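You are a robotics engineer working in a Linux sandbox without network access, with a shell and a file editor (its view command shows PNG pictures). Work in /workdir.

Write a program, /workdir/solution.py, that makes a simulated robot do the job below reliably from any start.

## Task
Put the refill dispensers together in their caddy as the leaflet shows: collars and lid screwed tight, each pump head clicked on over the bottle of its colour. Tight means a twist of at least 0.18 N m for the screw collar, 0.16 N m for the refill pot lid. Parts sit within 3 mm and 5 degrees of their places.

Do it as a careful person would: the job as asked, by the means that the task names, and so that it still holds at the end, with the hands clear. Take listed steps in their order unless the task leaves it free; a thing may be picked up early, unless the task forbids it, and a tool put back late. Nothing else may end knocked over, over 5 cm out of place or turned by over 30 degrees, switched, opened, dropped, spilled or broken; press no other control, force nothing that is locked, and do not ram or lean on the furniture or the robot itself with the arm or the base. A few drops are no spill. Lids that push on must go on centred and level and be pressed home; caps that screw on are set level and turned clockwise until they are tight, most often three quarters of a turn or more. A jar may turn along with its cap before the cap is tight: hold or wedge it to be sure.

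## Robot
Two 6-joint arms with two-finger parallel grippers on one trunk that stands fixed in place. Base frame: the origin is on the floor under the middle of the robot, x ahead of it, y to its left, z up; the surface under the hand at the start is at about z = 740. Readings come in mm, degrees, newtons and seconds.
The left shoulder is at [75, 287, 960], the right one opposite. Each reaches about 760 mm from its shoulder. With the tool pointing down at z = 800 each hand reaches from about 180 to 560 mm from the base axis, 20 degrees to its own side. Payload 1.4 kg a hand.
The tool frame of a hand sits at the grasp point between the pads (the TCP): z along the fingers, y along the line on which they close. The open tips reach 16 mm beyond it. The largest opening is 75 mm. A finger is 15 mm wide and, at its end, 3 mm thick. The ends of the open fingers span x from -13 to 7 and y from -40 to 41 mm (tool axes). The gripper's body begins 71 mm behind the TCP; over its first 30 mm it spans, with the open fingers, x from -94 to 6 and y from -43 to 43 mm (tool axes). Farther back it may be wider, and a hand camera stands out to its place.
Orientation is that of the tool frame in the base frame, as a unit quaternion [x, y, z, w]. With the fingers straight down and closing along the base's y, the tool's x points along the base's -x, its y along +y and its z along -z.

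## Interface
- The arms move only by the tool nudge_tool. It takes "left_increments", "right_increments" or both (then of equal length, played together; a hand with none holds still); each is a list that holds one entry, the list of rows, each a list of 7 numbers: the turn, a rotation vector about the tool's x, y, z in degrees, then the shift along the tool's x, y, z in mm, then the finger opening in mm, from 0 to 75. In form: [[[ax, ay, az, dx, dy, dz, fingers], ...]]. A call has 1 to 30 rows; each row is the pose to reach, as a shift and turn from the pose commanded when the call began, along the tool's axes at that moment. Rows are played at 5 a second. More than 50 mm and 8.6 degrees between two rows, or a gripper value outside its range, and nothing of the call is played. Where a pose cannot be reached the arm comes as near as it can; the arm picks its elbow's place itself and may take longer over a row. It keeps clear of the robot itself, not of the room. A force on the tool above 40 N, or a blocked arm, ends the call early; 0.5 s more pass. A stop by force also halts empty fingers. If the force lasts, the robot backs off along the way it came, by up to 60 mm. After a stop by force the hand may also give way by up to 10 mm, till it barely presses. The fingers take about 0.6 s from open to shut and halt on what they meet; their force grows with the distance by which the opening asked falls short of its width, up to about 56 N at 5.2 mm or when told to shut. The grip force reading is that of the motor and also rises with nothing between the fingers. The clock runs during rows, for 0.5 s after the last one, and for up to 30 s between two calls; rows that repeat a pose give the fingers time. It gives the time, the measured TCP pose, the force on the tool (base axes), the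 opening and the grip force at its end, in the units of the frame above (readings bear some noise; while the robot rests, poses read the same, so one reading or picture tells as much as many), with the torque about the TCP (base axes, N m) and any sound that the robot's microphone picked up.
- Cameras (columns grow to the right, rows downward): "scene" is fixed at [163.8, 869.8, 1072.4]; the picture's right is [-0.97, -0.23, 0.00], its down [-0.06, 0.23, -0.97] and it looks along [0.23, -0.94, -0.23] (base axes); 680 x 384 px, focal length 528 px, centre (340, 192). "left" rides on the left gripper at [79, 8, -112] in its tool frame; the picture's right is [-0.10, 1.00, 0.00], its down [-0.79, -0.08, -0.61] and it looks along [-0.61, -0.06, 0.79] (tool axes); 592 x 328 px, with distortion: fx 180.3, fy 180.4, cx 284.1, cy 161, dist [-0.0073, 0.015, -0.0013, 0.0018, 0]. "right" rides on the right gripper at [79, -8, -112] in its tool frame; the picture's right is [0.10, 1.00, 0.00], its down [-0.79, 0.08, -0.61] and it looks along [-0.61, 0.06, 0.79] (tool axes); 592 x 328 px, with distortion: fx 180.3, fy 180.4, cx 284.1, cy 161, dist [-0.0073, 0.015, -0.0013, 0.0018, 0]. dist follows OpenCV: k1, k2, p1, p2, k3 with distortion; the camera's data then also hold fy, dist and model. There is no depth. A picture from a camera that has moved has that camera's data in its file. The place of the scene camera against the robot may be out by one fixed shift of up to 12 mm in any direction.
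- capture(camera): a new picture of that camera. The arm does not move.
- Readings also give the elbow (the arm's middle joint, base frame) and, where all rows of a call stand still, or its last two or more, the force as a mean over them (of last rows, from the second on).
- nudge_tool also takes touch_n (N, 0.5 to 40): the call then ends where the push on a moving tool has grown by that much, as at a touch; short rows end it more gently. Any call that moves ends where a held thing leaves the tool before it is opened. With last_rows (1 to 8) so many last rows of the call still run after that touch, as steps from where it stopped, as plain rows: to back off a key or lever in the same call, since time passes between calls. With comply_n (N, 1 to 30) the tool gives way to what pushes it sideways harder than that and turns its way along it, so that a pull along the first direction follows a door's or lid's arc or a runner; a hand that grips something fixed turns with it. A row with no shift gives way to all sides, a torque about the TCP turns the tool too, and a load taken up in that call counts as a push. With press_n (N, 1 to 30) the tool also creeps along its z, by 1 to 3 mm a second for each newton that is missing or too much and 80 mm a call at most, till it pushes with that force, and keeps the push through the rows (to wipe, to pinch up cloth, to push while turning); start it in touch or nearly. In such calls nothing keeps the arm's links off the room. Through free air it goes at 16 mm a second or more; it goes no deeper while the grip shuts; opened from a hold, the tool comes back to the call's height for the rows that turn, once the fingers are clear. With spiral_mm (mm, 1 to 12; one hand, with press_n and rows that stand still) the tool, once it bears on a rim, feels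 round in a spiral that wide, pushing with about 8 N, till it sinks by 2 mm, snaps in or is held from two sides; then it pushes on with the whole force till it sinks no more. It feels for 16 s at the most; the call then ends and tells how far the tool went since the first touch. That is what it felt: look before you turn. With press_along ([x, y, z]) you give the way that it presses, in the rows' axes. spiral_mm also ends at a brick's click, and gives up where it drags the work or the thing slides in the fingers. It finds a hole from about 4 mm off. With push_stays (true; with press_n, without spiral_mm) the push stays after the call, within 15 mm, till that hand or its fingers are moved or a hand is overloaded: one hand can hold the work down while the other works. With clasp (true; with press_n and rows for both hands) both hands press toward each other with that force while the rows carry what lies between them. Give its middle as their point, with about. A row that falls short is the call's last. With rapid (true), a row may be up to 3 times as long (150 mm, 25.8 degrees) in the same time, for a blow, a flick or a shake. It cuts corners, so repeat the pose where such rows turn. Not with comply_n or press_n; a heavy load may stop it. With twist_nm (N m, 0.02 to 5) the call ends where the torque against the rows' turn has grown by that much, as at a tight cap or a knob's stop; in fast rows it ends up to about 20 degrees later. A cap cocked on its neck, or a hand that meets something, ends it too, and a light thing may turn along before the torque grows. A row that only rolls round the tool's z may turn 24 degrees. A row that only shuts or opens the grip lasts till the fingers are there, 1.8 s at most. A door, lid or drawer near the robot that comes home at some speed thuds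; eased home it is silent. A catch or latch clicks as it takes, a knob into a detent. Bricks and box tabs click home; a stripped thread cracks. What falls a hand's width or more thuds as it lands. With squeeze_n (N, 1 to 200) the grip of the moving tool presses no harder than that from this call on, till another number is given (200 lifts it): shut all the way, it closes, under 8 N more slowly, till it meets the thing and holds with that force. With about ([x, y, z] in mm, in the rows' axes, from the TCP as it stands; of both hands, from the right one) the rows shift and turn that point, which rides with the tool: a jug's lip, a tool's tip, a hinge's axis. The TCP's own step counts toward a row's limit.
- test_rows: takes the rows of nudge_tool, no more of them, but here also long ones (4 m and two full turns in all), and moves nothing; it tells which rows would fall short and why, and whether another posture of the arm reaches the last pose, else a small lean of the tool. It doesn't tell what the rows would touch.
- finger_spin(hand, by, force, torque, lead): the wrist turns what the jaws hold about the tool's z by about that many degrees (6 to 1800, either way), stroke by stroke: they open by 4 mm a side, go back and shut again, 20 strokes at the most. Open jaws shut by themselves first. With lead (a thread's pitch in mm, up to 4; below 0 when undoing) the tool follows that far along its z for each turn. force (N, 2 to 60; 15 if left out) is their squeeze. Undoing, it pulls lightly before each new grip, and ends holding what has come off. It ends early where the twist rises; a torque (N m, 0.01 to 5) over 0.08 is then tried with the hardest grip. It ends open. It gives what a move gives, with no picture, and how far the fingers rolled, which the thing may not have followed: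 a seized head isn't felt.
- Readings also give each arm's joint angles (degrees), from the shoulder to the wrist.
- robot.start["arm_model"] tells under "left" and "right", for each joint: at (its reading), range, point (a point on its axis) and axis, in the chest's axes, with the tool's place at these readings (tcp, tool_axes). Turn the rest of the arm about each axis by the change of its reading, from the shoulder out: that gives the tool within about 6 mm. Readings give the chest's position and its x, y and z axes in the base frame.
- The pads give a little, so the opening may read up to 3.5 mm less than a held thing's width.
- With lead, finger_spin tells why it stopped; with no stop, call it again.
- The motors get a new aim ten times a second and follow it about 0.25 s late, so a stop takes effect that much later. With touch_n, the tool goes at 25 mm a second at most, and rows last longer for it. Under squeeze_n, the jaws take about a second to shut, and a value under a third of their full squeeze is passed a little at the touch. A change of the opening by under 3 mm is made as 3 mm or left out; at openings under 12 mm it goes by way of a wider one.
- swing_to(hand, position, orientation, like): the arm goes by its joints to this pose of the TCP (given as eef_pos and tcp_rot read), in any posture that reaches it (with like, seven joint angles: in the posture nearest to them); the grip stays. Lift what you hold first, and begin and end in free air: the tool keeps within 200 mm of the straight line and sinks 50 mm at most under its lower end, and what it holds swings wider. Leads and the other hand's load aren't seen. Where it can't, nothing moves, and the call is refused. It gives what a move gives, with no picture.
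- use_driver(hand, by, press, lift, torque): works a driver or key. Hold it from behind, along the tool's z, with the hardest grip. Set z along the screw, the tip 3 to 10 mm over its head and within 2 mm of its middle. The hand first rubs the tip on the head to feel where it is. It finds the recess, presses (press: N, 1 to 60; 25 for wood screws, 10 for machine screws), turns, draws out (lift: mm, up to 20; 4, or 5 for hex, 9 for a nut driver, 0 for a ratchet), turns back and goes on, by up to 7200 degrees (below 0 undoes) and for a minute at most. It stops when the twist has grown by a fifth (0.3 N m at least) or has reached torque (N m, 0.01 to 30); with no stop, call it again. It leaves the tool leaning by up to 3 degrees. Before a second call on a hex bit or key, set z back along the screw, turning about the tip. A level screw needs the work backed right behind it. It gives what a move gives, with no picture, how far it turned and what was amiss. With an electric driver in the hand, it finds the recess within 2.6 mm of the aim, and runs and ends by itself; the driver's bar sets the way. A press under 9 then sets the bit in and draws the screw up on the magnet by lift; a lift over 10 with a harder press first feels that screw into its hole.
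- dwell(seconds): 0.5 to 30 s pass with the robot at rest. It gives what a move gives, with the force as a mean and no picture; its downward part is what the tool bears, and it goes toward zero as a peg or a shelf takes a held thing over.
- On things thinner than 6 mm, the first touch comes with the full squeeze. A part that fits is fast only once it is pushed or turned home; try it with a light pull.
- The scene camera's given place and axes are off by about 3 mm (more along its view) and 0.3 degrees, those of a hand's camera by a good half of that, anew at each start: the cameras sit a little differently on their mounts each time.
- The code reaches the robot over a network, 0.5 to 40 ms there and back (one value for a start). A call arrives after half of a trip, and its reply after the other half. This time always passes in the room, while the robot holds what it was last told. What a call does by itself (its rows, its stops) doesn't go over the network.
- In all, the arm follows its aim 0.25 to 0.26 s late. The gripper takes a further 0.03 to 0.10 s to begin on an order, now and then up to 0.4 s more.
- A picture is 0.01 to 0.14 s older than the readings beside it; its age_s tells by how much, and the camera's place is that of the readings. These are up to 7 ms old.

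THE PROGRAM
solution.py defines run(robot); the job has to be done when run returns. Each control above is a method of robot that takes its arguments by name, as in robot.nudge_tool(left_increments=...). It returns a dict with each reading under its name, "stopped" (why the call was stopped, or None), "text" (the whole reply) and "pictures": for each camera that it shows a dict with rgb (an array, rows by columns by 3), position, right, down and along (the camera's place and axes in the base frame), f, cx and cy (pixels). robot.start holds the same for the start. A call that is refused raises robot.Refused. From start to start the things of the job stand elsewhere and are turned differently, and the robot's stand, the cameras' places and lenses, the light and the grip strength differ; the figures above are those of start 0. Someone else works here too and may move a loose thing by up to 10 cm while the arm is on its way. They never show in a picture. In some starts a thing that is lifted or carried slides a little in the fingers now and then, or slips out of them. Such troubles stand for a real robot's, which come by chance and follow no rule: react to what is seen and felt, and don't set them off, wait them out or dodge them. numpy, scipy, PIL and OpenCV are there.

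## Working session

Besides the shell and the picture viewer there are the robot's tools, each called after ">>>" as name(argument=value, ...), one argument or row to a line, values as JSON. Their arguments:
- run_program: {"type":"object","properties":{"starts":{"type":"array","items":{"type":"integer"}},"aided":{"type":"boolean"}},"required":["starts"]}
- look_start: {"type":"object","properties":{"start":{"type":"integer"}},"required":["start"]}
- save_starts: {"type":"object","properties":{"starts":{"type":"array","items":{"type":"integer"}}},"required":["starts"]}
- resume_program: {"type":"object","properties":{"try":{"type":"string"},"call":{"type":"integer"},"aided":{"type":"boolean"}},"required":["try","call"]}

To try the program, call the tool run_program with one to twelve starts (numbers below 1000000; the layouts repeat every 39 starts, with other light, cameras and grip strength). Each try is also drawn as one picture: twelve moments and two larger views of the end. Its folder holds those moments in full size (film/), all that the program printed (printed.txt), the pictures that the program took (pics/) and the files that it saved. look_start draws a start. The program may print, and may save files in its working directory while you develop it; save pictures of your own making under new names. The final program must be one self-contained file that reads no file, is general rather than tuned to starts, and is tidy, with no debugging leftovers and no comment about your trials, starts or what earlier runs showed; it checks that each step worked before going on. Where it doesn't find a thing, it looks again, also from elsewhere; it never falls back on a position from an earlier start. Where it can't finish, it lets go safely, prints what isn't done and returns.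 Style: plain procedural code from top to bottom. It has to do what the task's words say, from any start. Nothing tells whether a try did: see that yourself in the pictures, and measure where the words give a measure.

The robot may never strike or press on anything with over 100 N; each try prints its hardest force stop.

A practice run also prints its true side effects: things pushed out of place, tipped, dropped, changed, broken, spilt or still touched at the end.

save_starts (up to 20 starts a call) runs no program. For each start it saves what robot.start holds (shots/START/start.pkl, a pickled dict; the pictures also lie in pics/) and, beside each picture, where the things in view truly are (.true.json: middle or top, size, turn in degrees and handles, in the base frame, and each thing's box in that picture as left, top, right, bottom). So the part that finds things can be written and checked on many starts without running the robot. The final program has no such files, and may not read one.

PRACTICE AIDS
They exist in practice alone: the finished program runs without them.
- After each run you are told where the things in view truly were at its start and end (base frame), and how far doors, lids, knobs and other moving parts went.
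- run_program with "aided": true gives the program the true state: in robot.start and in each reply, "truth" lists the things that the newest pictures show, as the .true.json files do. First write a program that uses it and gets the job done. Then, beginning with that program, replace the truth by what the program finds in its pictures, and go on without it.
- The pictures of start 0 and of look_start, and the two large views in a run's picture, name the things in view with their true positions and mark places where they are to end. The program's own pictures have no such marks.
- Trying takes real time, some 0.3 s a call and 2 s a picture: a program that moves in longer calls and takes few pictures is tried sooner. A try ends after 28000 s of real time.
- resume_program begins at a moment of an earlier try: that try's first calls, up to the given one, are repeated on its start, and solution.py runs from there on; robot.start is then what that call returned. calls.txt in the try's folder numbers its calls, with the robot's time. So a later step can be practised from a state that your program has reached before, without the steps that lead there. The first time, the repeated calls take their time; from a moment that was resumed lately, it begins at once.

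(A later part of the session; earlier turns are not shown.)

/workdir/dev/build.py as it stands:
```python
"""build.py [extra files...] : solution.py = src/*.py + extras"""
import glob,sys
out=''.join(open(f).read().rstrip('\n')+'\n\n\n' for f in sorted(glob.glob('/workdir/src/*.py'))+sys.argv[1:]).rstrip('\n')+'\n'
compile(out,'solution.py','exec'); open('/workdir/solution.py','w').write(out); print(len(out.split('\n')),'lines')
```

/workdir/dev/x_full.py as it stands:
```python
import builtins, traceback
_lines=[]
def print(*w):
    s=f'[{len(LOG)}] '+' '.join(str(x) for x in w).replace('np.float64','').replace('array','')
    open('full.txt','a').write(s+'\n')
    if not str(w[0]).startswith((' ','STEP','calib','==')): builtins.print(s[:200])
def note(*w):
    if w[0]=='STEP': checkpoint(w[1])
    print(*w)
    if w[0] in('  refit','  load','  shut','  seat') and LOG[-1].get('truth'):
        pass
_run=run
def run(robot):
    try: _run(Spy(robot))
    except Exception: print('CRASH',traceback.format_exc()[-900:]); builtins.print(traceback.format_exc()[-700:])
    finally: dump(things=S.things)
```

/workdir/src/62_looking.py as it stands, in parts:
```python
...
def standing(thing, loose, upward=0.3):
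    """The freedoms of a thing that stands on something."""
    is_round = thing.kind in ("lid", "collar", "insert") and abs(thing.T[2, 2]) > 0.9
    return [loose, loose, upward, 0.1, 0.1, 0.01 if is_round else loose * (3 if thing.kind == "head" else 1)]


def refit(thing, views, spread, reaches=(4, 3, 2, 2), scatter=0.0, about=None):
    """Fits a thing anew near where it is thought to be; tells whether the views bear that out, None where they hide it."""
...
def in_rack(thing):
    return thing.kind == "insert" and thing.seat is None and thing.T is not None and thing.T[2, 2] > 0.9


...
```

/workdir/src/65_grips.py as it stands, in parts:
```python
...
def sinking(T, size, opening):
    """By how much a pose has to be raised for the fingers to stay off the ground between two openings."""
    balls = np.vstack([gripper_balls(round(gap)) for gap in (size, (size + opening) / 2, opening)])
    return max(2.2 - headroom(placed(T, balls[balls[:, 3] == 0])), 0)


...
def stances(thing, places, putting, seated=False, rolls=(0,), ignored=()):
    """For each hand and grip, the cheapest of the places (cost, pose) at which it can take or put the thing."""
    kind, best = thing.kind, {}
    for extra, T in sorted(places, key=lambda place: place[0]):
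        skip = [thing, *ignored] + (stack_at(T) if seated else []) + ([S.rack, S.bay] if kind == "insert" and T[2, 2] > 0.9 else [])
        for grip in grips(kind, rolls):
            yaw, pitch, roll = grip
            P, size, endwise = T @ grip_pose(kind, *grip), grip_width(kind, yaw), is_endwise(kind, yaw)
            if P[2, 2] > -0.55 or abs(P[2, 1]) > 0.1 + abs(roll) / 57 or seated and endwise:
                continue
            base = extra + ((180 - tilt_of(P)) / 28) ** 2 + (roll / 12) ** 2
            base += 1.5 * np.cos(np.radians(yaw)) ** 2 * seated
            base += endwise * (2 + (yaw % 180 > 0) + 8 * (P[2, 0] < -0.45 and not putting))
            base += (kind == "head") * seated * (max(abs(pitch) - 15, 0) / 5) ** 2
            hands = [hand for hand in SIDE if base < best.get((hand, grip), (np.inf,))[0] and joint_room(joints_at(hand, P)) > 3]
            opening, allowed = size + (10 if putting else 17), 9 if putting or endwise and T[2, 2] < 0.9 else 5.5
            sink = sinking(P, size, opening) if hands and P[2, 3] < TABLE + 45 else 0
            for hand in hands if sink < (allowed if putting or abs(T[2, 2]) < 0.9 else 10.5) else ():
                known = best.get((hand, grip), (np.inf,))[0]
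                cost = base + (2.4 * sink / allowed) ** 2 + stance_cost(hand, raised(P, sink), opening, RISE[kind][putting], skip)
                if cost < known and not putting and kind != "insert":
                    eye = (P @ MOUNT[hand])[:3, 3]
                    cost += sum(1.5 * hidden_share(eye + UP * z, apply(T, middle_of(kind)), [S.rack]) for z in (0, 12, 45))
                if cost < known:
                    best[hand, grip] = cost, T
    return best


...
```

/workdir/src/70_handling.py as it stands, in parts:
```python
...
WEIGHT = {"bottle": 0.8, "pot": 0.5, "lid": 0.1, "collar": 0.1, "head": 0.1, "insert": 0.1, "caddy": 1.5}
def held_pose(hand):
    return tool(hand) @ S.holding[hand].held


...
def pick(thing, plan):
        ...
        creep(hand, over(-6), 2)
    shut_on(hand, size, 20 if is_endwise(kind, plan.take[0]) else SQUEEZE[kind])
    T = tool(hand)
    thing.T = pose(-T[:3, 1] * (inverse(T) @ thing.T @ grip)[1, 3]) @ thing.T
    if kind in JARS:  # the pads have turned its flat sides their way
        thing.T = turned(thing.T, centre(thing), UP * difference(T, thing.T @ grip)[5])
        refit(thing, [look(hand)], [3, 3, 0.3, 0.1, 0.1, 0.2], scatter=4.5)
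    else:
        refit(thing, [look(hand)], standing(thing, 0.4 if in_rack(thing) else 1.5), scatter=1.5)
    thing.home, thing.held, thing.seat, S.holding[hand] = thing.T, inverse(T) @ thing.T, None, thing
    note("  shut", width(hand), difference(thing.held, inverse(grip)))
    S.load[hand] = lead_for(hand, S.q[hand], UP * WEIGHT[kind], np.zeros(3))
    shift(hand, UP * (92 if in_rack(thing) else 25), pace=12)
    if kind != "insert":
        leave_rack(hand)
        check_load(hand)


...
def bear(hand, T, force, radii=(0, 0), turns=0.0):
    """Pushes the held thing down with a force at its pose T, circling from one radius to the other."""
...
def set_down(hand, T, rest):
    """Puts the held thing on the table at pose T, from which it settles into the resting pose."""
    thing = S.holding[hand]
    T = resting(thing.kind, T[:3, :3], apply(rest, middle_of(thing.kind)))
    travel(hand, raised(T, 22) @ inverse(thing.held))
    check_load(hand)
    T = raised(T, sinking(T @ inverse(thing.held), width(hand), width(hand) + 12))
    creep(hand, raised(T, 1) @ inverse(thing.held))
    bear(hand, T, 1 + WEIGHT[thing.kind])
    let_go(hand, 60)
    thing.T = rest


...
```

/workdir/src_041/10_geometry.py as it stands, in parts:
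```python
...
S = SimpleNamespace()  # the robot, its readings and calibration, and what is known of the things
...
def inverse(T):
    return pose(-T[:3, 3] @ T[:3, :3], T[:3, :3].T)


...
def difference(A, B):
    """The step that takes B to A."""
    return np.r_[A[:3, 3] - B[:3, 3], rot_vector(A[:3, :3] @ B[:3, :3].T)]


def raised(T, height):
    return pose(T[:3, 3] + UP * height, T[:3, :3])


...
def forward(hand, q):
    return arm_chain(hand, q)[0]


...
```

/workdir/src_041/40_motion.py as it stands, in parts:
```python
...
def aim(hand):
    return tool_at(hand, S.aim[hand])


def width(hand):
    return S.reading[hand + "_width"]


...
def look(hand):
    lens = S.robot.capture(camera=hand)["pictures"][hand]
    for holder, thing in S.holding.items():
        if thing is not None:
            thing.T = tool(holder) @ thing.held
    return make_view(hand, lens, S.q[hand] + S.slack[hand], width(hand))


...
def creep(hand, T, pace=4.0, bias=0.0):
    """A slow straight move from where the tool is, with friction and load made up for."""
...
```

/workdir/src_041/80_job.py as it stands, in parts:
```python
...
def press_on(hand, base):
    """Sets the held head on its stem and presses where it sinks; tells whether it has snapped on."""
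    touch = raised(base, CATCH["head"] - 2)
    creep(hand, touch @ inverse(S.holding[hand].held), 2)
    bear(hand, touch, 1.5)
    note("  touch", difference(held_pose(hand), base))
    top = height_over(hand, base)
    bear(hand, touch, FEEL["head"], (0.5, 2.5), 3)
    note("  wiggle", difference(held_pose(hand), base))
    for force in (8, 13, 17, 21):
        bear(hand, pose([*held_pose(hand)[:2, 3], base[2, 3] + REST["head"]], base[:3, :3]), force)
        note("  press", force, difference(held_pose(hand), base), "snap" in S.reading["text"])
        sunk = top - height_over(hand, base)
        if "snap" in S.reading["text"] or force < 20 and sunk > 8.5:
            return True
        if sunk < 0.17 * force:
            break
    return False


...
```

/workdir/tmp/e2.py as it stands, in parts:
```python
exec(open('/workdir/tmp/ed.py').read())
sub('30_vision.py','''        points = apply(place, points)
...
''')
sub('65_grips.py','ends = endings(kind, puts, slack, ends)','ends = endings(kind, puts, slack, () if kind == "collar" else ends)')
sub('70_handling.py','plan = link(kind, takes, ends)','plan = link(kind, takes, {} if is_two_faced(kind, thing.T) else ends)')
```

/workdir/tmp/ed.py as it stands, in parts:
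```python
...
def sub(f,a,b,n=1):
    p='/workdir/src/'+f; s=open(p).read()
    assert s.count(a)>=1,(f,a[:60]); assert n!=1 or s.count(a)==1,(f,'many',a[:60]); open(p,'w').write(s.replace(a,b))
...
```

```bash
cd /workdir; cat > tmp/e3.py <<'EOF'
exec(open('/workdir/tmp/ed.py').read())
sub('70_handling.py','''    else:
        refit(thing, [look(hand)], standing(thing, 0.4 if in_rack(thing) else 1.5), scatter=1.5)
''','''    else:  # a shallow grip may have squeezed it along the pads
        refit(thing, [look(hand)], standing(thing, 0.4 if in_rack(thing) else 1.5), scatter=5 if miss[2] > 6 else 1.5)
''')
sub('70_handling.py','''    T = raised(T, sinking(T @ inverse(thing.held), width(hand), width(hand) + 12))
    creep(hand, raised(T, 1) @ inverse(thing.held))
    bear(hand, T, 1 + WEIGHT[thing.kind])
''','''    T = raised(T, max(sinking(T @ inverse(thing.held), width(hand), width(hand) + 12) - 2, 0))
    creep(hand, raised(T, 0.5) @ inverse(thing.held))
    bear(hand, T, 2 + WEIGHT[thing.kind])
''')
sub('80_job.py','''        if "snap" in S.reading["text"] or force < 20 and sunk > 8.5:
            return True
        if sunk < 0.17 * force:
            break
''','''        if "snap" in S.reading["text"] or force == 17 and sunk > 8.5:
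            return True
        if not 0.17 * force < sunk < 3 + 0.4 * force:
            break
''')
EOF
python3 tmp/e3.py; sed -n '/^\[77\]/,/^\[108\]/p' runs/047_start16/full.txt | grep -v "refit\|load" | cut -c1-90; python3 - <<'EOF'
import glob,re,collections
for kind in('bottle','pot','insert','collar','lid','head'):
  C=collections.Counter(); P=collections.defaultdict(list)
  for f in sorted(glob.glob('/workdir/runs/03[789]*/full.txt')+glob.glob('/workdir/runs/041*/full.txt')):
    for st in open(f).read().split(' STEP ')[1:]:
        name=st.split('\n')[0]; k=[w for w in('insert','collar','head','lid','pot','bottle') if w in name]
        if not k or k[0]!=kind: continue
        n=st.count('  hover'); C[n]+=1
        pl=re.findall(r"plan .*?\[\(\((?:[\d.]+)\), '\w+', \([\d.]+, \(([-\d.]+)\)",st)
        if pl and n: P[abs(float(pl[-1]))//15*15].append(n)
  print(kind,sorted(C.items()),{k:(len(v),round(sum(v)/len(v),2)) for k,v in sorted(P.items())})
EOF
```

```text
[77]   touch [ 1.1  -1.78 96.01 -0.52 -0.37  0.02]
[78]   wiggle [-0.36 -0.86 92.89 -0.1   0.12 -0.12]
[79]   wiggle [ 0.09 -1.43 92.7  -0.03  0.13 -0.19]
[88]   hover [-0.09 -0.04 98.21 -0.06  0.07  0.05]
[90]   touch [ 2.1  -2.28 96.94 -0.62 -0.53  0.  ]
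[91]   wiggle [ 2.04 -1.94 96.43 -0.49 -0.59 -0.13]
[92]   wiggle [ 2.38 -2.25 96.43 -0.26 -0.48 -0.18]
[101]   hover [ 0.07 -0.52 98.11 -0.07 -0.09 -0.06]
[103]   touch [-2.6   3.13 87.94  0.8   0.5  -0.14]
[104]   wiggle [-2.33  3.74 87.57  1.08  0.56 -0.  ]
bottle [(1, 132), (2, 7), (3, 2), (4, 1), (8, 2)] {0.0: (42, 1.17), 15.0: (88, 1.18), 30.0: (13, 1.31), 45.0: (1, 2.0)}
pot [(1, 46), (3, 2)] {0.0: (48, 1.08)}
insert [(1, 144)] {0.0: (17, 1.0), 15.0: (127, 1.0)}
collar [(0, 3), (1, 116), (2, 20), (6, 2)] {0.0: (81, 1.01), 15.0: (31, 1.26), 30.0: (24, 1.83), 45.0: (2, 1.5)}
lid [(1, 37), (2, 5), (3, 1), (4, 1)] {0.0: (35, 1.17), 15.0: (7, 1.29), 30.0: (2, 2.0)}
head [(0, 1), (1, 120), (2, 11), (3, 2), (5, 1)] {0.0: (116, 1.14), 15.0: (18, 1.17)}
```

```bash
cd /workdir; python3 - <<'EOF'
exec(open('/workdir/tmp/ed.py').read())
sub('65_grips.py','''base += (kind == "head") * seated * (max(abs(pitch) - 15, 0) / 5) ** 2''','''base += seated * (max(abs(pitch) - (15 if kind == "head" else 22.5), 0) / 5) ** 2''')
import glob,re
for f in sorted(glob.glob('/workdir/runs/03[789]*/full.txt')+glob.glob('/workdir/runs/041*/full.txt')):
    for st in open(f).read().split(' STEP ')[1:]:
        if st.count('  hover')>3:
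            print(f.split('/')[-2],st.split('\n')[0],re.findall(r"'(\w+)', (\(.*?, 0\), \(.*?, 0\))",st)[:1],re.findall(r'\[(\d+)\]   shut (.*)',st)[:1])
            print('    ',[re.sub(r'\s+',' ',x)[:20] for x in re.findall(r'touch \[(.*)\]',st)])
EOF
```

```text
037_start108 a collar on the pink bottle [('right', '(330, (30.0), 0), (315, (30.0), 0)')] [('504', '29.6 [-0.93  0.5   1.72  0.13  0.09 -0.15]')]
     [' 0.98 1.56 96.59 0.2', '-1.28 -1.22 92.77 -0', ' 1.1 1.21 96.65 0.44', ' 0.61 0.19 95.37 0.0', ' 1.04 1.14 96.58 0.4', '-1.72 -2.42 91.17 -0']
037_start18 the pink bottle into its pocket [('left', '(270, (22.5), 0), (180, (22.5), 0)')] [('235', '39.4 [ 3.76  1.47  0.46  0.4  -0.1   0.84]')]
     ['-2.16 2.66 18.76 0.4', '-2.4 2.86 18.25 0.57', '-2.27 3.16 18.78 0.5', '-2.84 3.71 18.91 0.4', '-2.59 1.98 18.85 0.3', '-2.79 2.83 18.29 0.4', '-2.61 2.8 18.71 0.51', '-0.42 -0.53 16.4 0.0']
037_start18 the lid on the pot [('left', '(270, (0.0), 0), (315, (0.0), 0)')] [('837', '42.8 [ 0.12  1.26 -0.19 -0.05 -0.07 -0.18]')]
     [' 1.06 0.06 55.59 0.0', ' 0.76 0.69 55.72 -0.', ' 1.29 -0.22 56. 0.05', ' 0.21 0.44 55.71 0.0']
038_start19 the blue bottle into its pocket [('left', '(0, (15.0), 0), (180, (15.0), 0)')] [('170', '39.2 [-0.36 -0.58 -1.18  1.86  0.    6.92]')]
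     ['-1.82 0.99 20.66 0.1', '-0.51 1.31 22.02 0.1', '-1.01 0.96 21.63 0.2', '-1.31 1.7 21.68 0.28', '-1.23 0.16 21.95 0.0', '-1.54 1.51 21.88 0.2', '-1.17 1.94 21.94 0.1', '-1.22 1.66 18.89 0.3']
038_start21 the blue bottle into its pocket [('left', '(270, (15.0), 0), (180, (15.0), 0)')] [('147', '39.2 [-1.37  1.51 -0.83 -0.41 -0.18 -1.61]')]
     ['-1.62 1.59 21.68 0.2', '-1.17 0.51 21.86 0.0', '-1.4 2.16 21.88 0.31', '-2.42 2.24 17.64 0.3']
038_start25 a collar on the pink bottle [('right', '(345, (30.0), 0), (315, (30.0), 0)')] [('489', '30.1 [-1.35  0.58  3.1  -0.02  0.01 -0.03]')]
     [' 0.5 -0.02 96.25 0.1', '-0.3 -0.88 94.26 -0.', ' 1.03 0.94 95.63 0.2', ' 1.16 0.09 95.77 0.2', ' 0.49 0.23 95.87 0.2', '-1.1 -1.82 92.02 -0.']
038_start27 the pink head on its bottle [('right', '(65, (7.5), 0), (65, (7.5), 0)')] [('580', '16.6 [-0.58 -0.67 -0.4   0.75 -0.05  4.91]')]
     [' -0.68 -0.8 119.71 -', ' -1.3 -1.37 119.82 -', ' -0.7 -0.77 119.63 -', ' -0.76 -0.53 119.71 ', ' -1.67 -1.59 118.95 ']
```

```bash
cd /workdir; cat > dev/x_drop.py <<'EOF'
# development only: lets go of a part on the way, to exercise the recovery
_play=play; DROP=dict(plan=None)
def play(hand,joints,opening=None,wait=0,**options):
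    if DROP['plan'] is None:
        rng=np.random.default_rng(int(abs(sum(S.robot.start['left_joint angles'])*1000+sum(S.robot.start['right_wrist_force'])*77+np.asarray(S.robot.start['pictures']['left']['rgb']).sum())))
        kinds=rng.permutation(['bottle','pot','insert','collar','head','lid'])[:2]
        DROP['plan']={k:[int(rng.integers(1,4 if k not in('pot','lid') else 2)),rng.choice([0.08,0.15,0.3,0.5])] for k in kinds}; print('drops',DROP['plan'])
    th=S.holding[hand]
    if th is not None and th.kind in DROP['plan'] and len(joints)>14 and not options and S.opening[hand]==0 and np.linalg.norm(difference(forward(hand,joints[-1]),forward(hand,S.aim[hand]))[:2])>60:
        p=DROP['plan'][th.kind]; p[0]-=1
        if p[0]==0:
            _play(hand,joints[:max(int(p[1]*len(joints)),1)]); print('DROP',th.kind,held_pose(hand)[:3,3])
            _play(hand,[S.aim[hand]]*2,min(width(hand)+9,75)); _play(hand,[S.aim[hand]]*4,0)
    return _play(hand,joints,opening,wait,**options)
EOF
python3 dev/build.py dev/dbg.py dev/x_full.py dev/x_drop.py
```

```text
2345 lines
```

>>> run_program(
  starts=[51,52,53,56,59,60,61,63,64,66],
  aided=true,
)

```text
start 51: the program ran to its end; ended at 1724 s after 933 calls; force stops 0; side effects: none; picture: runs/049_start51/film.png
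truly, at the start (base frame, mm): bottle caddy middle [414.0, 81.0, 755.0], turned 76.0 degrees; cleanser dispenser middle [522.0, 359.0, 787.0], turned 134.0 degrees; pump insert middle [430.0, -135.0, 812.0], turned -90.0 degrees; toner dispenser middle [410.0, 415.0, 795.0], turned -90.0 degrees; pump insert middle [430.0, -205.0, 812.0], turned -90.0 degrees; lotion dispenser middle [422.0, 323.0, 795.0], turned 127.0 degrees; pump insert middle [430.0, -275.0, 812.0], turned -90.0 degrees; refill pot middle [307.0, 337.0, 776.0], turned 176.0 degrees; screw collar middle [360.0, -135.0, 756.0], turned -90.0 degrees; pump head middle [516.0, -291.0, 749.0], turned -68.0 degrees; screw collar middle [359.0, -299.0, 756.0], turned 30.0 degrees; pump head middle [336.0, -239.0, 757.0], turned -172.0 degrees; screw collar middle [300.0, -171.0, 756.0], turned 37.0 degrees; pump head middle [306.0, -122.0, 757.0], turned -81.0 degrees; refill pot lid middle [343.0, 277.0, 756.0], turned 79.0 degrees; bottle board middle [365.0, 350.0, 745.0], turned -90.0 degrees
truly, at the end (base frame, mm): bottle caddy middle [309.0, 70.0, 755.0], turned 88.0 degrees; cleanser dispenser middle [306.0, -23.0, 795.0], turned 87.0 degrees; pump insert middle [306.0, -24.0, 816.0], turned -105.0 degrees; toner dispenser middle [308.0, 39.0, 795.0], turned 176.0 degrees; pump insert middle [308.0, 38.0, 816.0], turned -75.0 degrees; lotion dispenser middle [310.0, 100.0, 795.0], turned 88.0 degrees; pump insert middle [310.0, 100.0, 816.0], turned -61.0 degrees; refill pot middle [313.0, 163.0, 776.0], turned 176.0 degrees; screw collar middle [308.0, 39.0, 838.0], turned 141.0 degrees; pump head middle [314.0, -24.0, 871.0], turned 88.0 degrees; screw collar middle [310.0, 100.0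, 838.0], turned -85.0 degrees; pump head middle [316.0, 38.0, 871.0], turned 90.0 degrees; screw collar middle [306.0, -23.0, 838.0], turned 1.0 degrees; pump head middle [318.0, 99.0, 875.0], turned 87.0 degrees; refill pot lid middle [313.0, 163.0, 801.0], turned -21.0 degrees; bottle board middle [365.0, 350.0, 745.0], turned -90.0 degrees
[0] drops {np.str_('head'): [3, (0.08)], np.str_('collar'): [2, (0.08)]}
[424] DROP collar [ 369.61 -127.72  774.9 ]
[426] a collar on the blue bottle: it has slipped out of the fingers
[702] DROP head [ 322.91 -118.08  795.35]
[704] the pink head on its bottle: it has slipped out of the fingers
[933] All done.

start 52: the program ran to its end; ended at 336 s after 164 calls; force stops 0; side effects: rd green bottle is still touched; picture: runs/049_start52/film.png
truly, at the start (base frame, mm): bottle caddy middle [421.0, -12.0, 755.0], turned 52.0 degrees; cleanser dispenser middle [560.0, 244.0, 787.0], turned -139.0 degrees; pump insert middle [480.0, -235.0, 812.0], turned -90.0 degrees; toner dispenser middle [460.0, 315.0, 795.0], turned -90.0 degrees; pump insert middle [480.0, -305.0, 812.0], turned -90.0 degrees; lotion dispenser middle [372.0, 184.0, 795.0], turned -144.0 degrees; pump insert middle [480.0, -375.0, 812.0], turned -90.0 degrees; refill pot middle [345.0, 290.0, 777.0], turned -114.0 degrees; screw collar middle [377.0, -225.0, 756.0], turned -1.0 degrees; pump head middle [343.0, -353.0, 757.0], turned 43.0 degrees; screw collar middle [577.0, -348.0, 748.0], turned -79.0 degrees; pump head middle [563.0, -278.0, 749.0], turned 120.0 degrees; screw collar middle [412.0, -285.0, 756.0], turned 7.0 degrees; pump head middle [329.0, -239.0, 757.0], turned 175.0 degrees; refill pot lid middle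 [445.0, 169.0, 756.0], turned -46.0 degrees; pump board middle [415.0, -305.0, 789.0], turned -90.0 degrees
truly, at the end (base frame, mm): bottle caddy middle [300.0, -18.0, 755.0], turned 73.0 degrees; cleanser dispenser middle [392.0, 443.0, 787.0], turned -46.0 degrees; pump insert middle [480.0, -235.0, 812.0], turned -90.0 degrees; toner dispenser middle [460.0, 314.0, 795.0], turned -90.0 degrees; pump insert middle [480.0, -305.0, 812.0], turned -90.0 degrees; lotion dispenser middle [371.0, 184.0, 795.0], turned -145.0 degrees; pump insert middle [480.0, -375.0, 812.0], turned -90.0 degrees; refill pot middle [328.0, 72.0, 776.0], turned 163.0 degrees; screw collar middle [377.0, -225.0, 756.0], turned -1.0 degrees; pump head middle [343.0, -353.0, 757.0], turned 43.0 degrees; screw collar middle [577.0, -348.0, 748.0], turned -79.0 degrees; pump head middle [563.0, -278.0, 749.0], turned 120.0 degrees; screw collar middle [412.0, -285.0, 756.0], turned 7.0 degrees; pump head middle [329.0, -239.0, 757.0], turned 175.0 degrees; refill pot lid middle [444.0, 169.0, 756.0], turned -46.0 degrees; bottle board middle [414.0, 250.0, 745.0], turned -90.0 degrees
[0] drops {np.str_('head'): [3, (0.3)], np.str_('bottle'): [1, (0.3)]}
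[130] DROP bottle [556.77 189.15 784.25]
[143] the green bottle into its pocket: something is in the way
[148] getting clear: something is in the way
[151] getting clear: something is in the way
[154] getting clear: something is in the way
[155] the hands clear: something is in the way
[158] getting clear: something is in the way
[161] getting clear: something is in the way
[164] getting clear: something is in the way
[164] Not done: the green bottle into its pocket; the blue bottle into its pocket; the pink bottle into its pocket; an insert into the green bottle; an insert into the blue bottle; an insert into the

start 53: the program ran to its end; ended at 1683 s after 906 calls; force stops 0; side effects: none; picture: runs/049_start53/film.png
truly, at the start (base frame, mm): bottle caddy middle [420.0, 106.0, 755.0], turned 138.0 degrees; cleanser dispenser middle [549.0, 410.0, 787.0], turned -66.0 degrees; pump insert middle [480.0, -85.0, 812.0], turned -90.0 degrees; toner dispenser middle [460.0, 465.0, 795.0], turned -90.0 degrees; pump insert middle [480.0, -155.0, 812.0], turned -90.0 degrees; lotion dispenser middle [557.0, 304.0, 787.0], turned 89.0 degrees; pump insert middle [480.0, -225.0, 812.0], turned -90.0 degrees; refill pot middle [369.0, 407.0, 776.0], turned 128.0 degrees; screw collar middle [346.0, -93.0, 756.0], turned 129.0 degrees; pump head middle [436.0, -125.0, 757.0], turned -78.0 degrees; screw collar middle [570.0, -124.0, 748.0], turned -89.0 degrees; pump head middle [346.0, -225.0, 757.0], turned -90.0 degrees; screw collar middle [410.0, -176.0, 756.0], turned 6.0 degrees; pump head middle [376.0, -275.0, 749.0], turned -175.0 degrees; refill pot lid middle [367.0, 325.0, 756.0], turned 79.0 degrees; bottle board middle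 [415.0, 400.0, 745.0], turned -90.0 degrees
truly, at the end (base frame, mm): bottle caddy middle [304.0, 113.0, 755.0], turned 90.0 degrees; cleanser dispenser middle [305.0, 20.0, 795.0], turned 179.0 degrees; pump insert middle [305.0, 144.0, 816.0], turned -89.0 degrees; toner dispenser middle [305.0, 82.0, 795.0], turned -91.0 degrees; pump insert middle [305.0, 82.0, 816.0], turned -77.0 degrees; lotion dispenser middle [305.0, 145.0, 795.0], turned 0.0 degrees; pump insert middle [306.0, 21.0, 816.0], turned -94.0 degrees; refill pot middle [304.0, 206.0, 776.0], turned 89.0 degrees; screw collar middle [305.0, 20.0, 838.0], turned 83.0 degrees; pump head middle [314.0, 21.0, 871.0], turned 90.0 degrees; screw collar middle [305.0, 145.0, 838.0], turned -170.0 degrees; pump head middle [314.0, 82.0, 871.0], turned 90.0 degrees; screw collar middle [305.0, 82.0, 838.0], turned 41.0 degrees; pump head middle [314.0, 144.0, 871.0], turned 91.0 degrees; refill pot lid middle [304.0, 206.0, 801.0], turned -107.0 degrees; bottle board middle [415.0, 400.0, 745.0], turned -90.0 degrees
[0] drops {np.str_('lid'): [1, (0.3)], np.str_('head'): [3, (0.3)]}
[676] DROP head [ 357.52 -217.72  874.39]
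[678] the blue head on its bottle: it has slipped out of the fingers
[906] All done.

start 56: the program ran to its end; ended at 1318 s after 638 calls; force stops 0; side effects: none; picture: runs/049_start56/film.png
truly, at the start (base frame, mm): bottle caddy middle [445.0, -93.0, 755.0], turned -93.0 degrees; cleanser dispenser middle [510.0, 135.0, 795.0], turned -90.0 degrees; pump insert middle [530.0, -285.0, 812.0], turned -90.0 degrees; toner dispenser middle [510.0, 265.0, 795.0], turned -90.0 degrees; pump insert middle [530.0, -355.0, 812.0], turned -90.0 degrees; lotion dispenser middle [501.0, 189.0, 795.0], turned 5.0 degrees; pump insert middle [530.0, -425.0, 812.0], turned -90.0 degrees; refill pot middle [618.0, 143.0, 768.0], turned -145.0 degrees; screw collar middle [590.0, -486.0, 748.0], turned 2.0 degrees; pump head middle [450.0, -371.0, 757.0], turned 116.0 degrees; screw collar middle [610.0, -376.0, 748.0], turned -154.0 degrees; pump head middle [392.0, -410.0, 757.0], turned -152.0 degrees; screw collar middle [460.0, -425.0, 756.0], turned -90.0 degrees; pump head middle [382.0, -323.0, 757.0], turned 178.0 degrees; refill pot lid middle [410.0, 168.0, 756.0], turned 54.0 degrees; pump board middle [465.0, -355.0, 789.0], turned -90.0 degrees
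truly, at the end (base frame, mm): bottle caddy middle [323.0, -25.0, 755.0], turned 98.0 degrees; cleanser dispenser middle [336.0, -117.0, 795.0], turned 8.0 degrees; pump insert middle [291.0, -160.0, 748.0], turned 73.0 degrees; toner dispenser middle [327.0, -56.0, 795.0], turned -172.0 degrees; pump insert middle [525.0, -348.0, 812.0], turned -86.0 degrees; lotion dispenser middle [319.0, 6.0, 795.0], turned -83.0 degrees; pump insert middle [527.0, -418.0, 812.0], turned -88.0 degrees; refill pot middle [311.0, 67.0, 776.0], turned -172.0 degrees; screw collar middle [590.0, -486.0, 748.0], turned 2.0 degrees; pump head middle [446.0, -367.0, 757.0], turned 118.0 degrees; screw collar middle [610.0, -376.0, 748.0], turned -154.0 degrees; pump head middle [390.0, -409.0, 757.0], turned -150.0 degrees; screw collar middle [458.0, -421.0, 756.0], turned -88.0 degrees; pump head middle [377.0, -321.0, 757.0], turned -179.0 degrees; refill pot lid middle [410.0, 168.0, 756.0], turned 54.0 degrees; pump board middle [461.0, -351.0, 789.0], turned -88.0 degrees
[0] drops {np.str_('insert'): [1, (0.3)], np.str_('pot'): [1, (0.08)]}
[116] DROP pot [616.04 162.66 774.5 ]
[118] the gold pot into its pocket: it has slipped out of the fingers
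[276] DROP insert [ 532.09 -251.14  870.12]
[278] an insert into the green bottle: it has slipped out of the fingers
[333] an insert into the green bottle: it does not sit in its place
[464] an insert into the green bottle: no grip takes it there
[507] an insert into the green bottle: it is not to be seen
[537] an insert into the green bottle: it is not to be seen
[566] an insert into the green bottle: it is not to be seen
[586] an insert into the green bottle: the arm has fallen short
[635] an insert into the green bottle: it is not to be seen
[638] Not done: an insert into the green bottle; an insert into the blue bottle; an insert into the pink bottle; a collar on the green bottle; a collar on the blue bottle; a collar on the pink bottle;

start 59: the program ran to its end; ended at 1785 s after 899 calls; force stops 0; side effects: none; picture: runs/049_start59/film.png
truly, at the start (base frame, mm): bottle caddy middle [359.0, 68.0, 755.0], turned -24.0 degrees; cleanser dispenser middle [409.0, 249.0, 795.0], turned -89.0 degrees; pump insert middle [430.0, -185.0, 812.0], turned -90.0 degrees; toner dispenser middle [357.0, 377.0, 795.0], turned -131.0 degrees; pump insert middle [430.0, -255.0, 812.0], turned -90.0 degrees; lotion dispenser middle [520.0, 339.0, 787.0], turned 140.0 degrees; pump insert middle [430.0, -325.0, 812.0], turned -90.0 degrees; refill pot middle [491.0, 214.0, 768.0], turned 163.0 degrees; screw collar middle [360.0, -185.0, 756.0], turned -90.0 degrees; pump head middle [296.0, -255.0, 757.0], turned -90.0 degrees; screw collar middle [378.0, -243.0, 756.0], turned 59.0 degrees; pump head middle [334.0, -326.0, 757.0], turned -152.0 degrees; screw collar middle [524.0, -250.0, 748.0], turned -7.0 degrees; pump head middle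 [296.0, -185.0, 757.0], turned -90.0 degrees; refill pot lid middle [341.0, 303.0, 756.0], turned 176.0 degrees; pump board middle [365.0, -255.0, 789.0], turned -90.0 degrees
truly, at the end (base frame, mm): bottle caddy middle [319.0, 26.0, 755.0], turned 91.0 degrees; cleanser dispenser middle [321.0, -67.0, 795.0], turned -90.0 degrees; pump insert middle [318.0, 58.0, 816.0], turned -93.0 degrees; toner dispenser middle [320.0, -5.0, 795.0], turned 90.0 degrees; pump insert middle [319.0, -4.0, 816.0], turned -100.0 degrees; lotion dispenser middle [318.0, 57.0, 795.0], turned -179.0 degrees; pump insert middle [321.0, -67.0, 816.0], turned -81.0 degrees; refill pot middle [317.0, 119.0, 776.0], turned -90.0 degrees; screw collar middle [321.0, -67.0, 838.0], turned -90.0 degrees; pump head middle [329.0, -67.0, 871.0], turned 90.0 degrees; screw collar middle [320.0, -5.0, 838.0], turned -115.0 degrees; pump head middle [328.0, -4.0, 871.0], turned 91.0 degrees; screw collar middle [318.0, 57.0, 838.0], turned -12.0 degrees; pump head middle [327.0, 58.0, 871.0], turned 92.0 degrees; refill pot lid middle [317.0, 119.0, 801.0], turned 20.0 degrees; pump board middle [365.0, -255.0, 789.0], turned -90.0 degrees
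[0] drops {np.str_('bottle'): [3, (0.3)], np.str_('collar'): [1, (0.08)]}
[185] DROP bottle [511.51 273.54 792.5 ]
[187] the pink bottle into its pocket: it has slipped out of the fingers
[235] the pink bottle into its pocket: it is not to be seen
[457] DROP collar [ 348.01 -195.81  783.6 ]
[459] a collar on the green bottle: it has slipped out of the fingers
[899] All done.

start 60: the program ran to its end; ended at 1638 s after 861 calls; force stops 0; side effects: none; picture: runs/049_start60/film.png
truly, at the start (base frame, mm): bottle caddy middle [350.0, 92.0, 755.0], turned 165.0 degrees; cleanser dispenser middle [339.0, 269.0, 795.0], turned -93.0 degrees; pump insert middle [414.0, -139.0, 812.0], turned -86.0 degrees; toner dispenser middle [385.0, 427.0, 795.0], turned 70.0 degrees; pump insert middle [419.0, -209.0, 812.0], turned -86.0 degrees; lotion dispenser middle [493.0, 309.0, 787.0], turned -110.0 degrees; pump insert middle [425.0, -278.0, 812.0], turned -86.0 degrees; refill pot middle [320.0, 390.0, 776.0], turned -90.0 degrees; screw collar middle [344.0, -144.0, 756.0], turned -86.0 degrees; pump head middle [308.0, -315.0, 757.0], turned 15.0 degrees; screw collar middle [352.0, -195.0, 756.0], turned -2.0 degrees; pump head middle [374.0, -273.0, 757.0], turned -40.0 degrees; screw collar middle [506.0, -302.0, 748.0], turned -150.0 degrees; pump head middle [281.0, -84.0, 749.0], turned 33.0 degrees; refill pot lid middle [323.0, 333.0, 756.0], turned -173.0 degrees; pump board middle [355.0, -214.0, 789.0], turned -86.0 degrees
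truly, at the end (base frame, mm): bottle caddy middle [335.0, 60.0, 755.0], turned 100.0 degrees; cleanser dispenser middle [351.0, -32.0, 795.0], turned -81.0 degrees; pump insert middle [352.0, -32.0, 816.0], turned -69.0 degrees; toner dispenser middle [340.0, 29.0, 795.0], turned 10.0 degrees; pump insert middle [341.0, 30.0, 816.0], turned -61.0 degrees; lotion dispenser middle [330.0, 90.0, 795.0], turned 100.0 degrees; pump insert middle [330.0, 91.0, 816.0], turned -48.0 degrees; refill pot middle [318.0, 151.0, 776.0], turned -81.0 degrees; screw collar middle [351.0, -32.0, 838.0], turned 137.0 degrees; pump head middle [360.0, -30.0, 871.0], turned 101.0 degrees; screw collar middle [340.0, 29.0, 838.0], turned -164.0 degrees; pump head middle [349.0, 31.0, 871.0], turned 101.0 degrees; screw collar middle [330.0, 90.0, 838.0], turned -155.0 degrees; pump head middle [338.0, 92.0, 871.0], turned 99.0 degrees; refill pot lid middle [318.0, 151.0, 801.0], turned 26.0 degrees; bottle board middle [365.0, 350.0, 745.0], turned -90.0 degrees
[0] drops {np.str_('pot'): [1, (0.08)], np.str_('lid'): [1, (0.5)]}
[94] DROP pot [311.48 391.67 790.23]
[96] the gold pot into its pocket: it has slipped out of the fingers
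[733] DROP lid [322.49 225.28 833.12]
[735] the lid on the pot: it has slipped out of the fingers
[861] All done.

start 61: the program ran to its end; ended at 1562 s after 777 calls; force stops 0; side effects: none; picture: runs/049_start61/film.png
truly, at the start (base frame, mm): bottle caddy middle [396.0, 5.0, 755.0], turned -35.0 degrees; cleanser dispenser middle [477.0, 191.0, 795.0], turned -90.0 degrees; pump insert middle [480.0, -235.0, 812.0], turned -90.0 degrees; toner dispenser middle [460.0, 315.0, 795.0], turned -90.0 degrees; pump insert middle [480.0, -305.0, 812.0], turned -90.0 degrees; lotion dispenser middle [460.0, 250.0, 795.0], turned -90.0 degrees; pump insert middle [480.0, -375.0, 812.0], turned -90.0 degrees; refill pot middle [563.0, 273.0, 768.0], turned 13.0 degrees; screw collar middle [410.0, -235.0, 756.0], turned -90.0 degrees; pump head middle [335.0, -280.0, 757.0], turned 176.0 degrees; screw collar middle [568.0, -266.0, 748.0], turned 167.0 degrees; pump head middle [346.0, -375.0, 757.0], turned -90.0 degrees; screw collar middle [421.0, -348.0, 756.0], turned 176.0 degrees; pump head middle [391.0, -179.0, 749.0], turned -91.0 degrees; refill pot lid middle [372.0, 182.0, 756.0], turned 119.0 degrees; bottle board middle [415.0, 250.0, 745.0], turned -90.0 degrees
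truly, at the end (base frame, mm): bottle caddy middle [312.0, -18.0, 755.0], turned 88.0 degrees; cleanser dispenser middle [308.0, -111.0, 795.0], turned -3.0 degrees; pump insert middle [309.0, -111.0, 816.0], turned -97.0 degrees; toner dispenser middle [311.0, -49.0, 795.0], turned 88.0 degrees; pump insert middle [311.0, -49.0, 816.0], turned -77.0 degrees; lotion dispenser middle [313.0, 13.0, 795.0], turned 176.0 degrees; pump insert middle [313.0, 13.0, 816.0], turned -69.0 degrees; refill pot middle [316.0, 75.0, 776.0], turned 86.0 degrees; screw collar middle [308.0, -111.0, 838.0], turned 146.0 degrees; pump head middle [318.0, -112.0, 871.0], turned 85.0 degrees; screw collar middle [313.0, 13.0, 838.0], turned 69.0 degrees; pump head middle [320.0, -49.0, 871.0], turned 89.0 degrees; screw collar middle [311.0, -49.0, 838.0], turned -106.0 degrees; pump head middle [321.0, 13.0, 871.0], turned 90.0 degrees; refill pot lid middle [316.0, 75.0, 801.0], turned -6.0 degrees; pump board middle [415.0, -305.0, 789.0], turned -90.0 degrees
[0] drops {np.str_('insert'): [3, (0.5)], np.str_('collar'): [3, (0.08)]}
[482] DROP collar [ 576.37 -255.07  772.78]
[484] a collar on the pink bottle: it has slipped out of the fingers
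[777] All done.

start 63: the program ran to its end; ended at 1821 s after 873 calls; force stops 0; side effects: none; picture: runs/049_start63/film.png
truly, at the start (base frame, mm): bottle caddy middle [411.0, -67.0, 755.0], turned 124.0 degrees; cleanser dispenser middle [436.0, 154.0, 795.0], turned -6.0 degrees; pump insert middle [480.0, -285.0, 812.0], turned -90.0 degrees; toner dispenser middle [445.0, 283.0, 795.0], turned 100.0 degrees; pump insert middle [480.0, -355.0, 812.0], turned -90.0 degrees; lotion dispenser middle [554.0, 215.0, 787.0], turned 97.0 degrees; pump insert middle [480.0, -425.0, 812.0], turned -90.0 degrees; refill pot middle [370.0, 240.0, 776.0], turned -90.0 degrees; screw collar middle [423.0, -273.0, 756.0], turned 171.0 degrees; pump head middle [560.0, -364.0, 749.0], turned -15.0 degrees; screw collar middle [352.0, -371.0, 756.0], turned 10.0 degrees; pump head middle [346.0, -425.0, 757.0], turned -90.0 degrees; screw collar middle [420.0, -434.0, 756.0], turned -179.0 degrees; pump head middle [476.0, -226.0, 749.0], turned 120.0 degrees; refill pot lid middle [363.0, 117.0, 756.0], turned 155.0 degrees; pump board middle [415.0, -355.0, 789.0], turned -90.0 degrees
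truly, at the end (base frame, mm): bottle caddy middle [318.0, -69.0, 755.0], turned 88.0 degrees; cleanser dispenser middle [315.0, -162.0, 795.0], turned -92.0 degrees; pump insert middle [315.0, -162.0, 816.0], turned -83.0 degrees; toner dispenser middle [316.0, -100.0, 795.0], turned -2.0 degrees; pump insert middle [315.0, -101.0, 816.0], turned -74.0 degrees; lotion dispenser middle [319.0, -38.0, 795.0], turned -3.0 degrees; pump insert middle [318.0, -39.0, 816.0], turned -62.0 degrees; refill pot middle [320.0, 24.0, 776.0], turned 177.0 degrees; screw collar middle [316.0, -100.0, 838.0], turned 26.0 degrees; pump head middle [323.0, -162.0, 871.0], turned 90.0 degrees; screw collar middle [315.0, -162.0, 838.0], turned 3.0 degrees; pump head middle [324.0, -101.0, 871.0], turned 88.0 degrees; screw collar middle [319.0, -38.0, 838.0], turned -82.0 degrees; pump head middle [327.0, -39.0, 871.0], turned 90.0 degrees; refill pot lid middle [320.0, 24.0, 801.0], turned -54.0 degrees; pump board middle [415.0, -355.0, 789.0], turned -90.0 degrees
[0] drops {np.str_('head'): [3, (0.15)], np.str_('lid'): [1, (0.3)]}
[62] the caddy to a handy place: it is not where it was
[646] DROP head [ 462.29 -222.61  796.94]
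[648] the pink head on its bottle: it has slipped out of the fingers
[772] DROP lid [341.77 113.09 786.35]
[774] the lid on the pot: it has slipped out of the fingers
[873] All done.

start 64: the program ran to its end; ended at 389 s after 206 calls; force stops 0; side effects: rd blue bottle is still touched; picture: runs/049_start64/film.png
truly, at the start (base frame, mm): bottle caddy middle [449.0, 114.0, 755.0], turned -165.0 degrees; cleanser dispenser middle [609.0, 347.0, 787.0], turned 163.0 degrees; pump insert middle [530.0, -135.0, 812.0], turned -90.0 degrees; toner dispenser middle [510.0, 415.0, 795.0], turned -90.0 degrees; pump insert middle [530.0, -205.0, 812.0], turned -90.0 degrees; lotion dispenser middle [618.0, 284.0, 787.0], turned -81.0 degrees; pump insert middle [530.0, -275.0, 812.0], turned -90.0 degrees; refill pot middle [395.0, 355.0, 776.0], turned -97.0 degrees; screw collar middle [460.0, -135.0, 756.0], turned -90.0 degrees; pump head middle [405.0, -283.0, 757.0], turned -113.0 degrees; screw collar middle [609.0, -190.0, 748.0], turned -85.0 degrees; screw collar middle [479.0, -251.0, 756.0], turned 87.0 degrees; pump head middle [423.0, -73.0, 749.0], turned 145.0 degrees; refill pot lid middle [439.0, 277.0, 756.0], turned -62.0 degrees; bottle board middle [465.0, 350.0, 745.0], turned -90.0 degrees; pump board middle [465.0, -205.0, 789.0], turned -90.0 degrees
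truly, at the end (base frame, mm): bottle caddy middle [338.0, 26.0, 755.0], turned 69.0 degrees; cleanser dispenser middle [304.0, -60.0, 795.0], turned 69.0 degrees; pump insert middle [530.0, -135.0, 812.0], turned -90.0 degrees; toner dispenser middle [438.0, 373.0, 796.0], turned -44.0 degrees; pump insert middle [530.0, -205.0, 812.0], turned -90.0 degrees; lotion dispenser middle [618.0, 284.0, 787.0], turned -81.0 degrees; pump insert middle [530.0, -275.0, 812.0], turned -90.0 degrees; refill pot middle [371.0, 113.0, 776.0], turned -110.0 degrees; screw collar middle [460.0, -135.0, 756.0], turned -90.0 degrees; pump head middle [405.0, -283.0, 757.0], turned -113.0 degrees; screw collar middle [609.0, -190.0, 748.0], turned -85.0 degrees; screw collar middle [479.0, -251.0, 756.0], turned 87.0 degrees; pump head middle [423.0, -73.0, 749.0], turned 145.0 degrees; refill pot lid middle [450.0, 310.0, 770.0], turned 3.0 degrees; bottle board middle [465.0, 351.0, 745.0], turned -90.0 degrees; pump board middle [465.0, -205.0, 789.0], turned -90.0 degrees
[0] drops {np.str_('bottle'): [2, (0.3)], np.str_('head'): [3, (0.5)]}
[62] the caddy to a handy place: it is not where it was
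[168] DROP bottle [507.41 339.79 785.68]
[177] the blue bottle into its pocket: something is in the way
[182] getting clear: something is in the way
[187] getting clear: something is in the way
[192] getting clear: something is in the way
[195] the hands clear: something is in the way
[200] getting clear: something is in the way
[203] getting clear: something is in the way
[206] getting clear: something is in the way
[206] Not done: the blue bottle into its pocket; the pink bottle into its pocket; an insert into the green bottle; an insert into the blue bottle; an insert into the pink bottle; a collar on the green

start 66: the program ran to its end; ended at 904 s after 482 calls; force stops 0; side effects: none; picture: runs/049_start66/film.png
truly, at the start (base frame, mm): bottle caddy middle [477.0, -48.0, 755.0], turned 172.0 degrees; cleanser dispenser middle [624.0, 274.0, 787.0], turned -107.0 degrees; pump insert middle [530.0, -235.0, 812.0], turned -90.0 degrees; toner dispenser middle [525.0, 318.0, 795.0], turned -91.0 degrees; pump insert middle [530.0, -305.0, 812.0], turned -90.0 degrees; lotion dispenser middle [527.0, 224.0, 795.0], turned 9.0 degrees; pump insert middle [530.0, -375.0, 812.0], turned -90.0 degrees; refill pot middle [418.0, 277.0, 776.0], turned 171.0 degrees; screw collar middle [460.0, -235.0, 756.0], turned -90.0 degrees; pump head middle [611.0, -362.0, 749.0], turned 119.0 degrees; screw collar middle [429.0, -285.0, 756.0], turned -176.0 degrees; pump head middle [413.0, -342.0, 757.0], turned -132.0 degrees; screw collar middle [384.0, -397.0, 756.0], turned -45.0 degrees; pump head middle [496.0, -184.0, 749.0], turned 38.0 degrees; refill pot lid middle [433.0, 182.0, 756.0], turned -22.0 degrees; bottle board middle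 [479.0, 253.0, 745.0], turned -91.0 degrees
truly, at the end (base frame, mm): bottle caddy middle [313.0, -21.0, 755.0], turned 90.0 degrees; cleanser dispenser middle [313.0, -114.0, 795.0], turned 180.0 degrees; pump insert middle [529.0, -235.0, 812.0], turned -100.0 degrees; toner dispenser middle [312.0, -52.0, 795.0], turned 180.0 degrees; pump insert middle [530.0, -305.0, 812.0], turned -90.0 degrees; lotion dispenser middle [313.0, 10.0, 795.0], turned -91.0 degrees; pump insert middle [530.0, -375.0, 812.0], turned -90.0 degrees; refill pot middle [314.0, 73.0, 776.0], turned 180.0 degrees; screw collar middle [460.0, -235.0, 756.0], turned -90.0 degrees; pump head middle [611.0, -362.0, 749.0], turned 119.0 degrees; screw collar middle [429.0, -285.0, 756.0], turned -176.0 degrees; pump head middle [413.0, -342.0, 757.0], turned -132.0 degrees; screw collar middle [384.0, -397.0, 756.0], turned -45.0 degrees; pump head middle [496.0, -184.0, 749.0], turned 38.0 degrees; refill pot lid middle [433.0, 182.0, 756.0], turned -22.0 degrees; pump board middle [465.0, -305.0, 789.0], turned -90.0 degrees
[0] drops {np.str_('collar'): [1, (0.15)], np.str_('insert'): [1, (0.08)]}
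[87] the gold pot into its pocket: it is not where it was
[248] DROP insert [ 548.24 -231.04  855.56]
[250] an insert into the green bottle: it has slipped out of the fingers
[290] an insert into the green bottle: it is not to be seen
[321] an insert into the green bottle: it is not to be seen
[354] an insert into the green bottle: it is not to be seen
[384] an insert into the green bottle: it is not to be seen
[414] an insert into the green bottle: it is not to be seen
[445] an insert into the green bottle: it is not to be seen
[479] an insert into the green bottle: it is not to be seen
[482] Not done: an insert into the green bottle; an insert into the blue bottle; an insert into the pink bottle; a collar on the green bottle; a collar on the blue bottle; a collar on the pink bottle;
```

```bash
cd /workdir; sed -n '/^\[704\]/,/STEP the lid/p' runs/049_start51/full.txt | grep -v "refit\|^ \[\|find" | cut -c1-190 | tail -32
```

```text
[711]  plan head pink [ 324.95 -118.24  757.  ] 0 -81 66 50 [((2.5), 'left', (278, (-15.0), 0), (278, (-15.0), 0), ([313.63, 106.8 , 866.51]), 0)]
[725]   shut 16.5 [-0.25  0.35  4.    0.3  -0.03  0.27]
[727]   load head 39 0.92 -0.009 [ 0.04 -0.06 -0.01 -0.02  0.03 -0.02] 16.5
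[732]   load head 41 0.97 -0.012 [ 0.13 -0.07  0.04 -0.   -0.02 -0.04] 16.5
[738]   load head 40 0.95 -0.011 [ 0.07  0.01  0.02  0.   -0.01 -0.04] 16.5
[741]   hover [  0.22  -0.79 126.17  -0.04  -0.05  -0.29]
[743]   touch [  3.12  -1.68 121.51   0.19  -0.45   0.08]
[744]   wiggle [  3.27  -1.8  121.18   0.23  -0.41   0.15]
[745]   press 8 [  5.25  -2.   119.54   0.53  -0.34   0.14] False
[746]   press 13 [  5.83  -1.84 119.2    0.71  -0.16  -0.02] False
[747]   press 17 [  6.14  -1.64 118.31   0.81  -0.18  -0.04] False
[748]   press 21 [  6.47  -1.7  117.81   0.9    0.01  -0.13] False
[752]   load head 40 0.92 -0.012 [ 0.05 -0.01  0.02  0.    0.   -0.04] 16.5
[756]   load head 40 0.92 -0.008 [-0.01  0.05  0.    0.01  0.02 -0.05] 16.5
[763]   hover [  1.67  -0.77 126.42  -0.08  -0.33  -0.03]
[765]   touch [  3.4   -1.08 121.64   0.18  -0.3   -0.  ]
[766]   wiggle [  3.26  -1.88 121.12   0.35  -0.2    0.13]
[767]   press 8 [  4.66  -1.5  119.65   0.57  -0.32  -0.04] False
[768]   press 13 [  4.82  -1.22 118.81   0.74  -0.05  -0.23] False
[769]   press 17 [  5.    -1.15 118.3    0.86   0.06  -0.21] False
[770]   press 21 [  5.35  -1.05 117.93   0.9   -0.07  -0.16] False
[774]   load head 40 0.92 -0.005 [-0.03 -0.04 -0.01  0.    0.03 -0.06] 16.5
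[778]   load head 40 0.95 -0.007 [-0.01  0.01 -0.    0.01  0.02 -0.07] 16.5
[783]   hover [  1.12  -0.46 126.35  -0.05  -0.12  -0.1 ]
[785]   touch [  3.82  -1.92 122.04   0.08  -0.49   0.25]
[786]   wiggle [  4.34  -1.09 119.67   0.32  -0.42  -0.08]
[787]   press 8 [  7.24  -0.71 116.73   0.65  -0.76  -0.32] False
[788]   press 13 [  8.11  -0.71 114.65   1.04  -0.14  -0.51] False
[789]   press 17 [  8.2   -0.27 113.34   1.2   -0.01  -0.64] False
[793]   seat True [-0.36 -0.41 -2.61  0.27 -0.67 -2.32]
[793] == checkpoint 793 the lid on the pot 114
[793] STEP the lid on the pot
```

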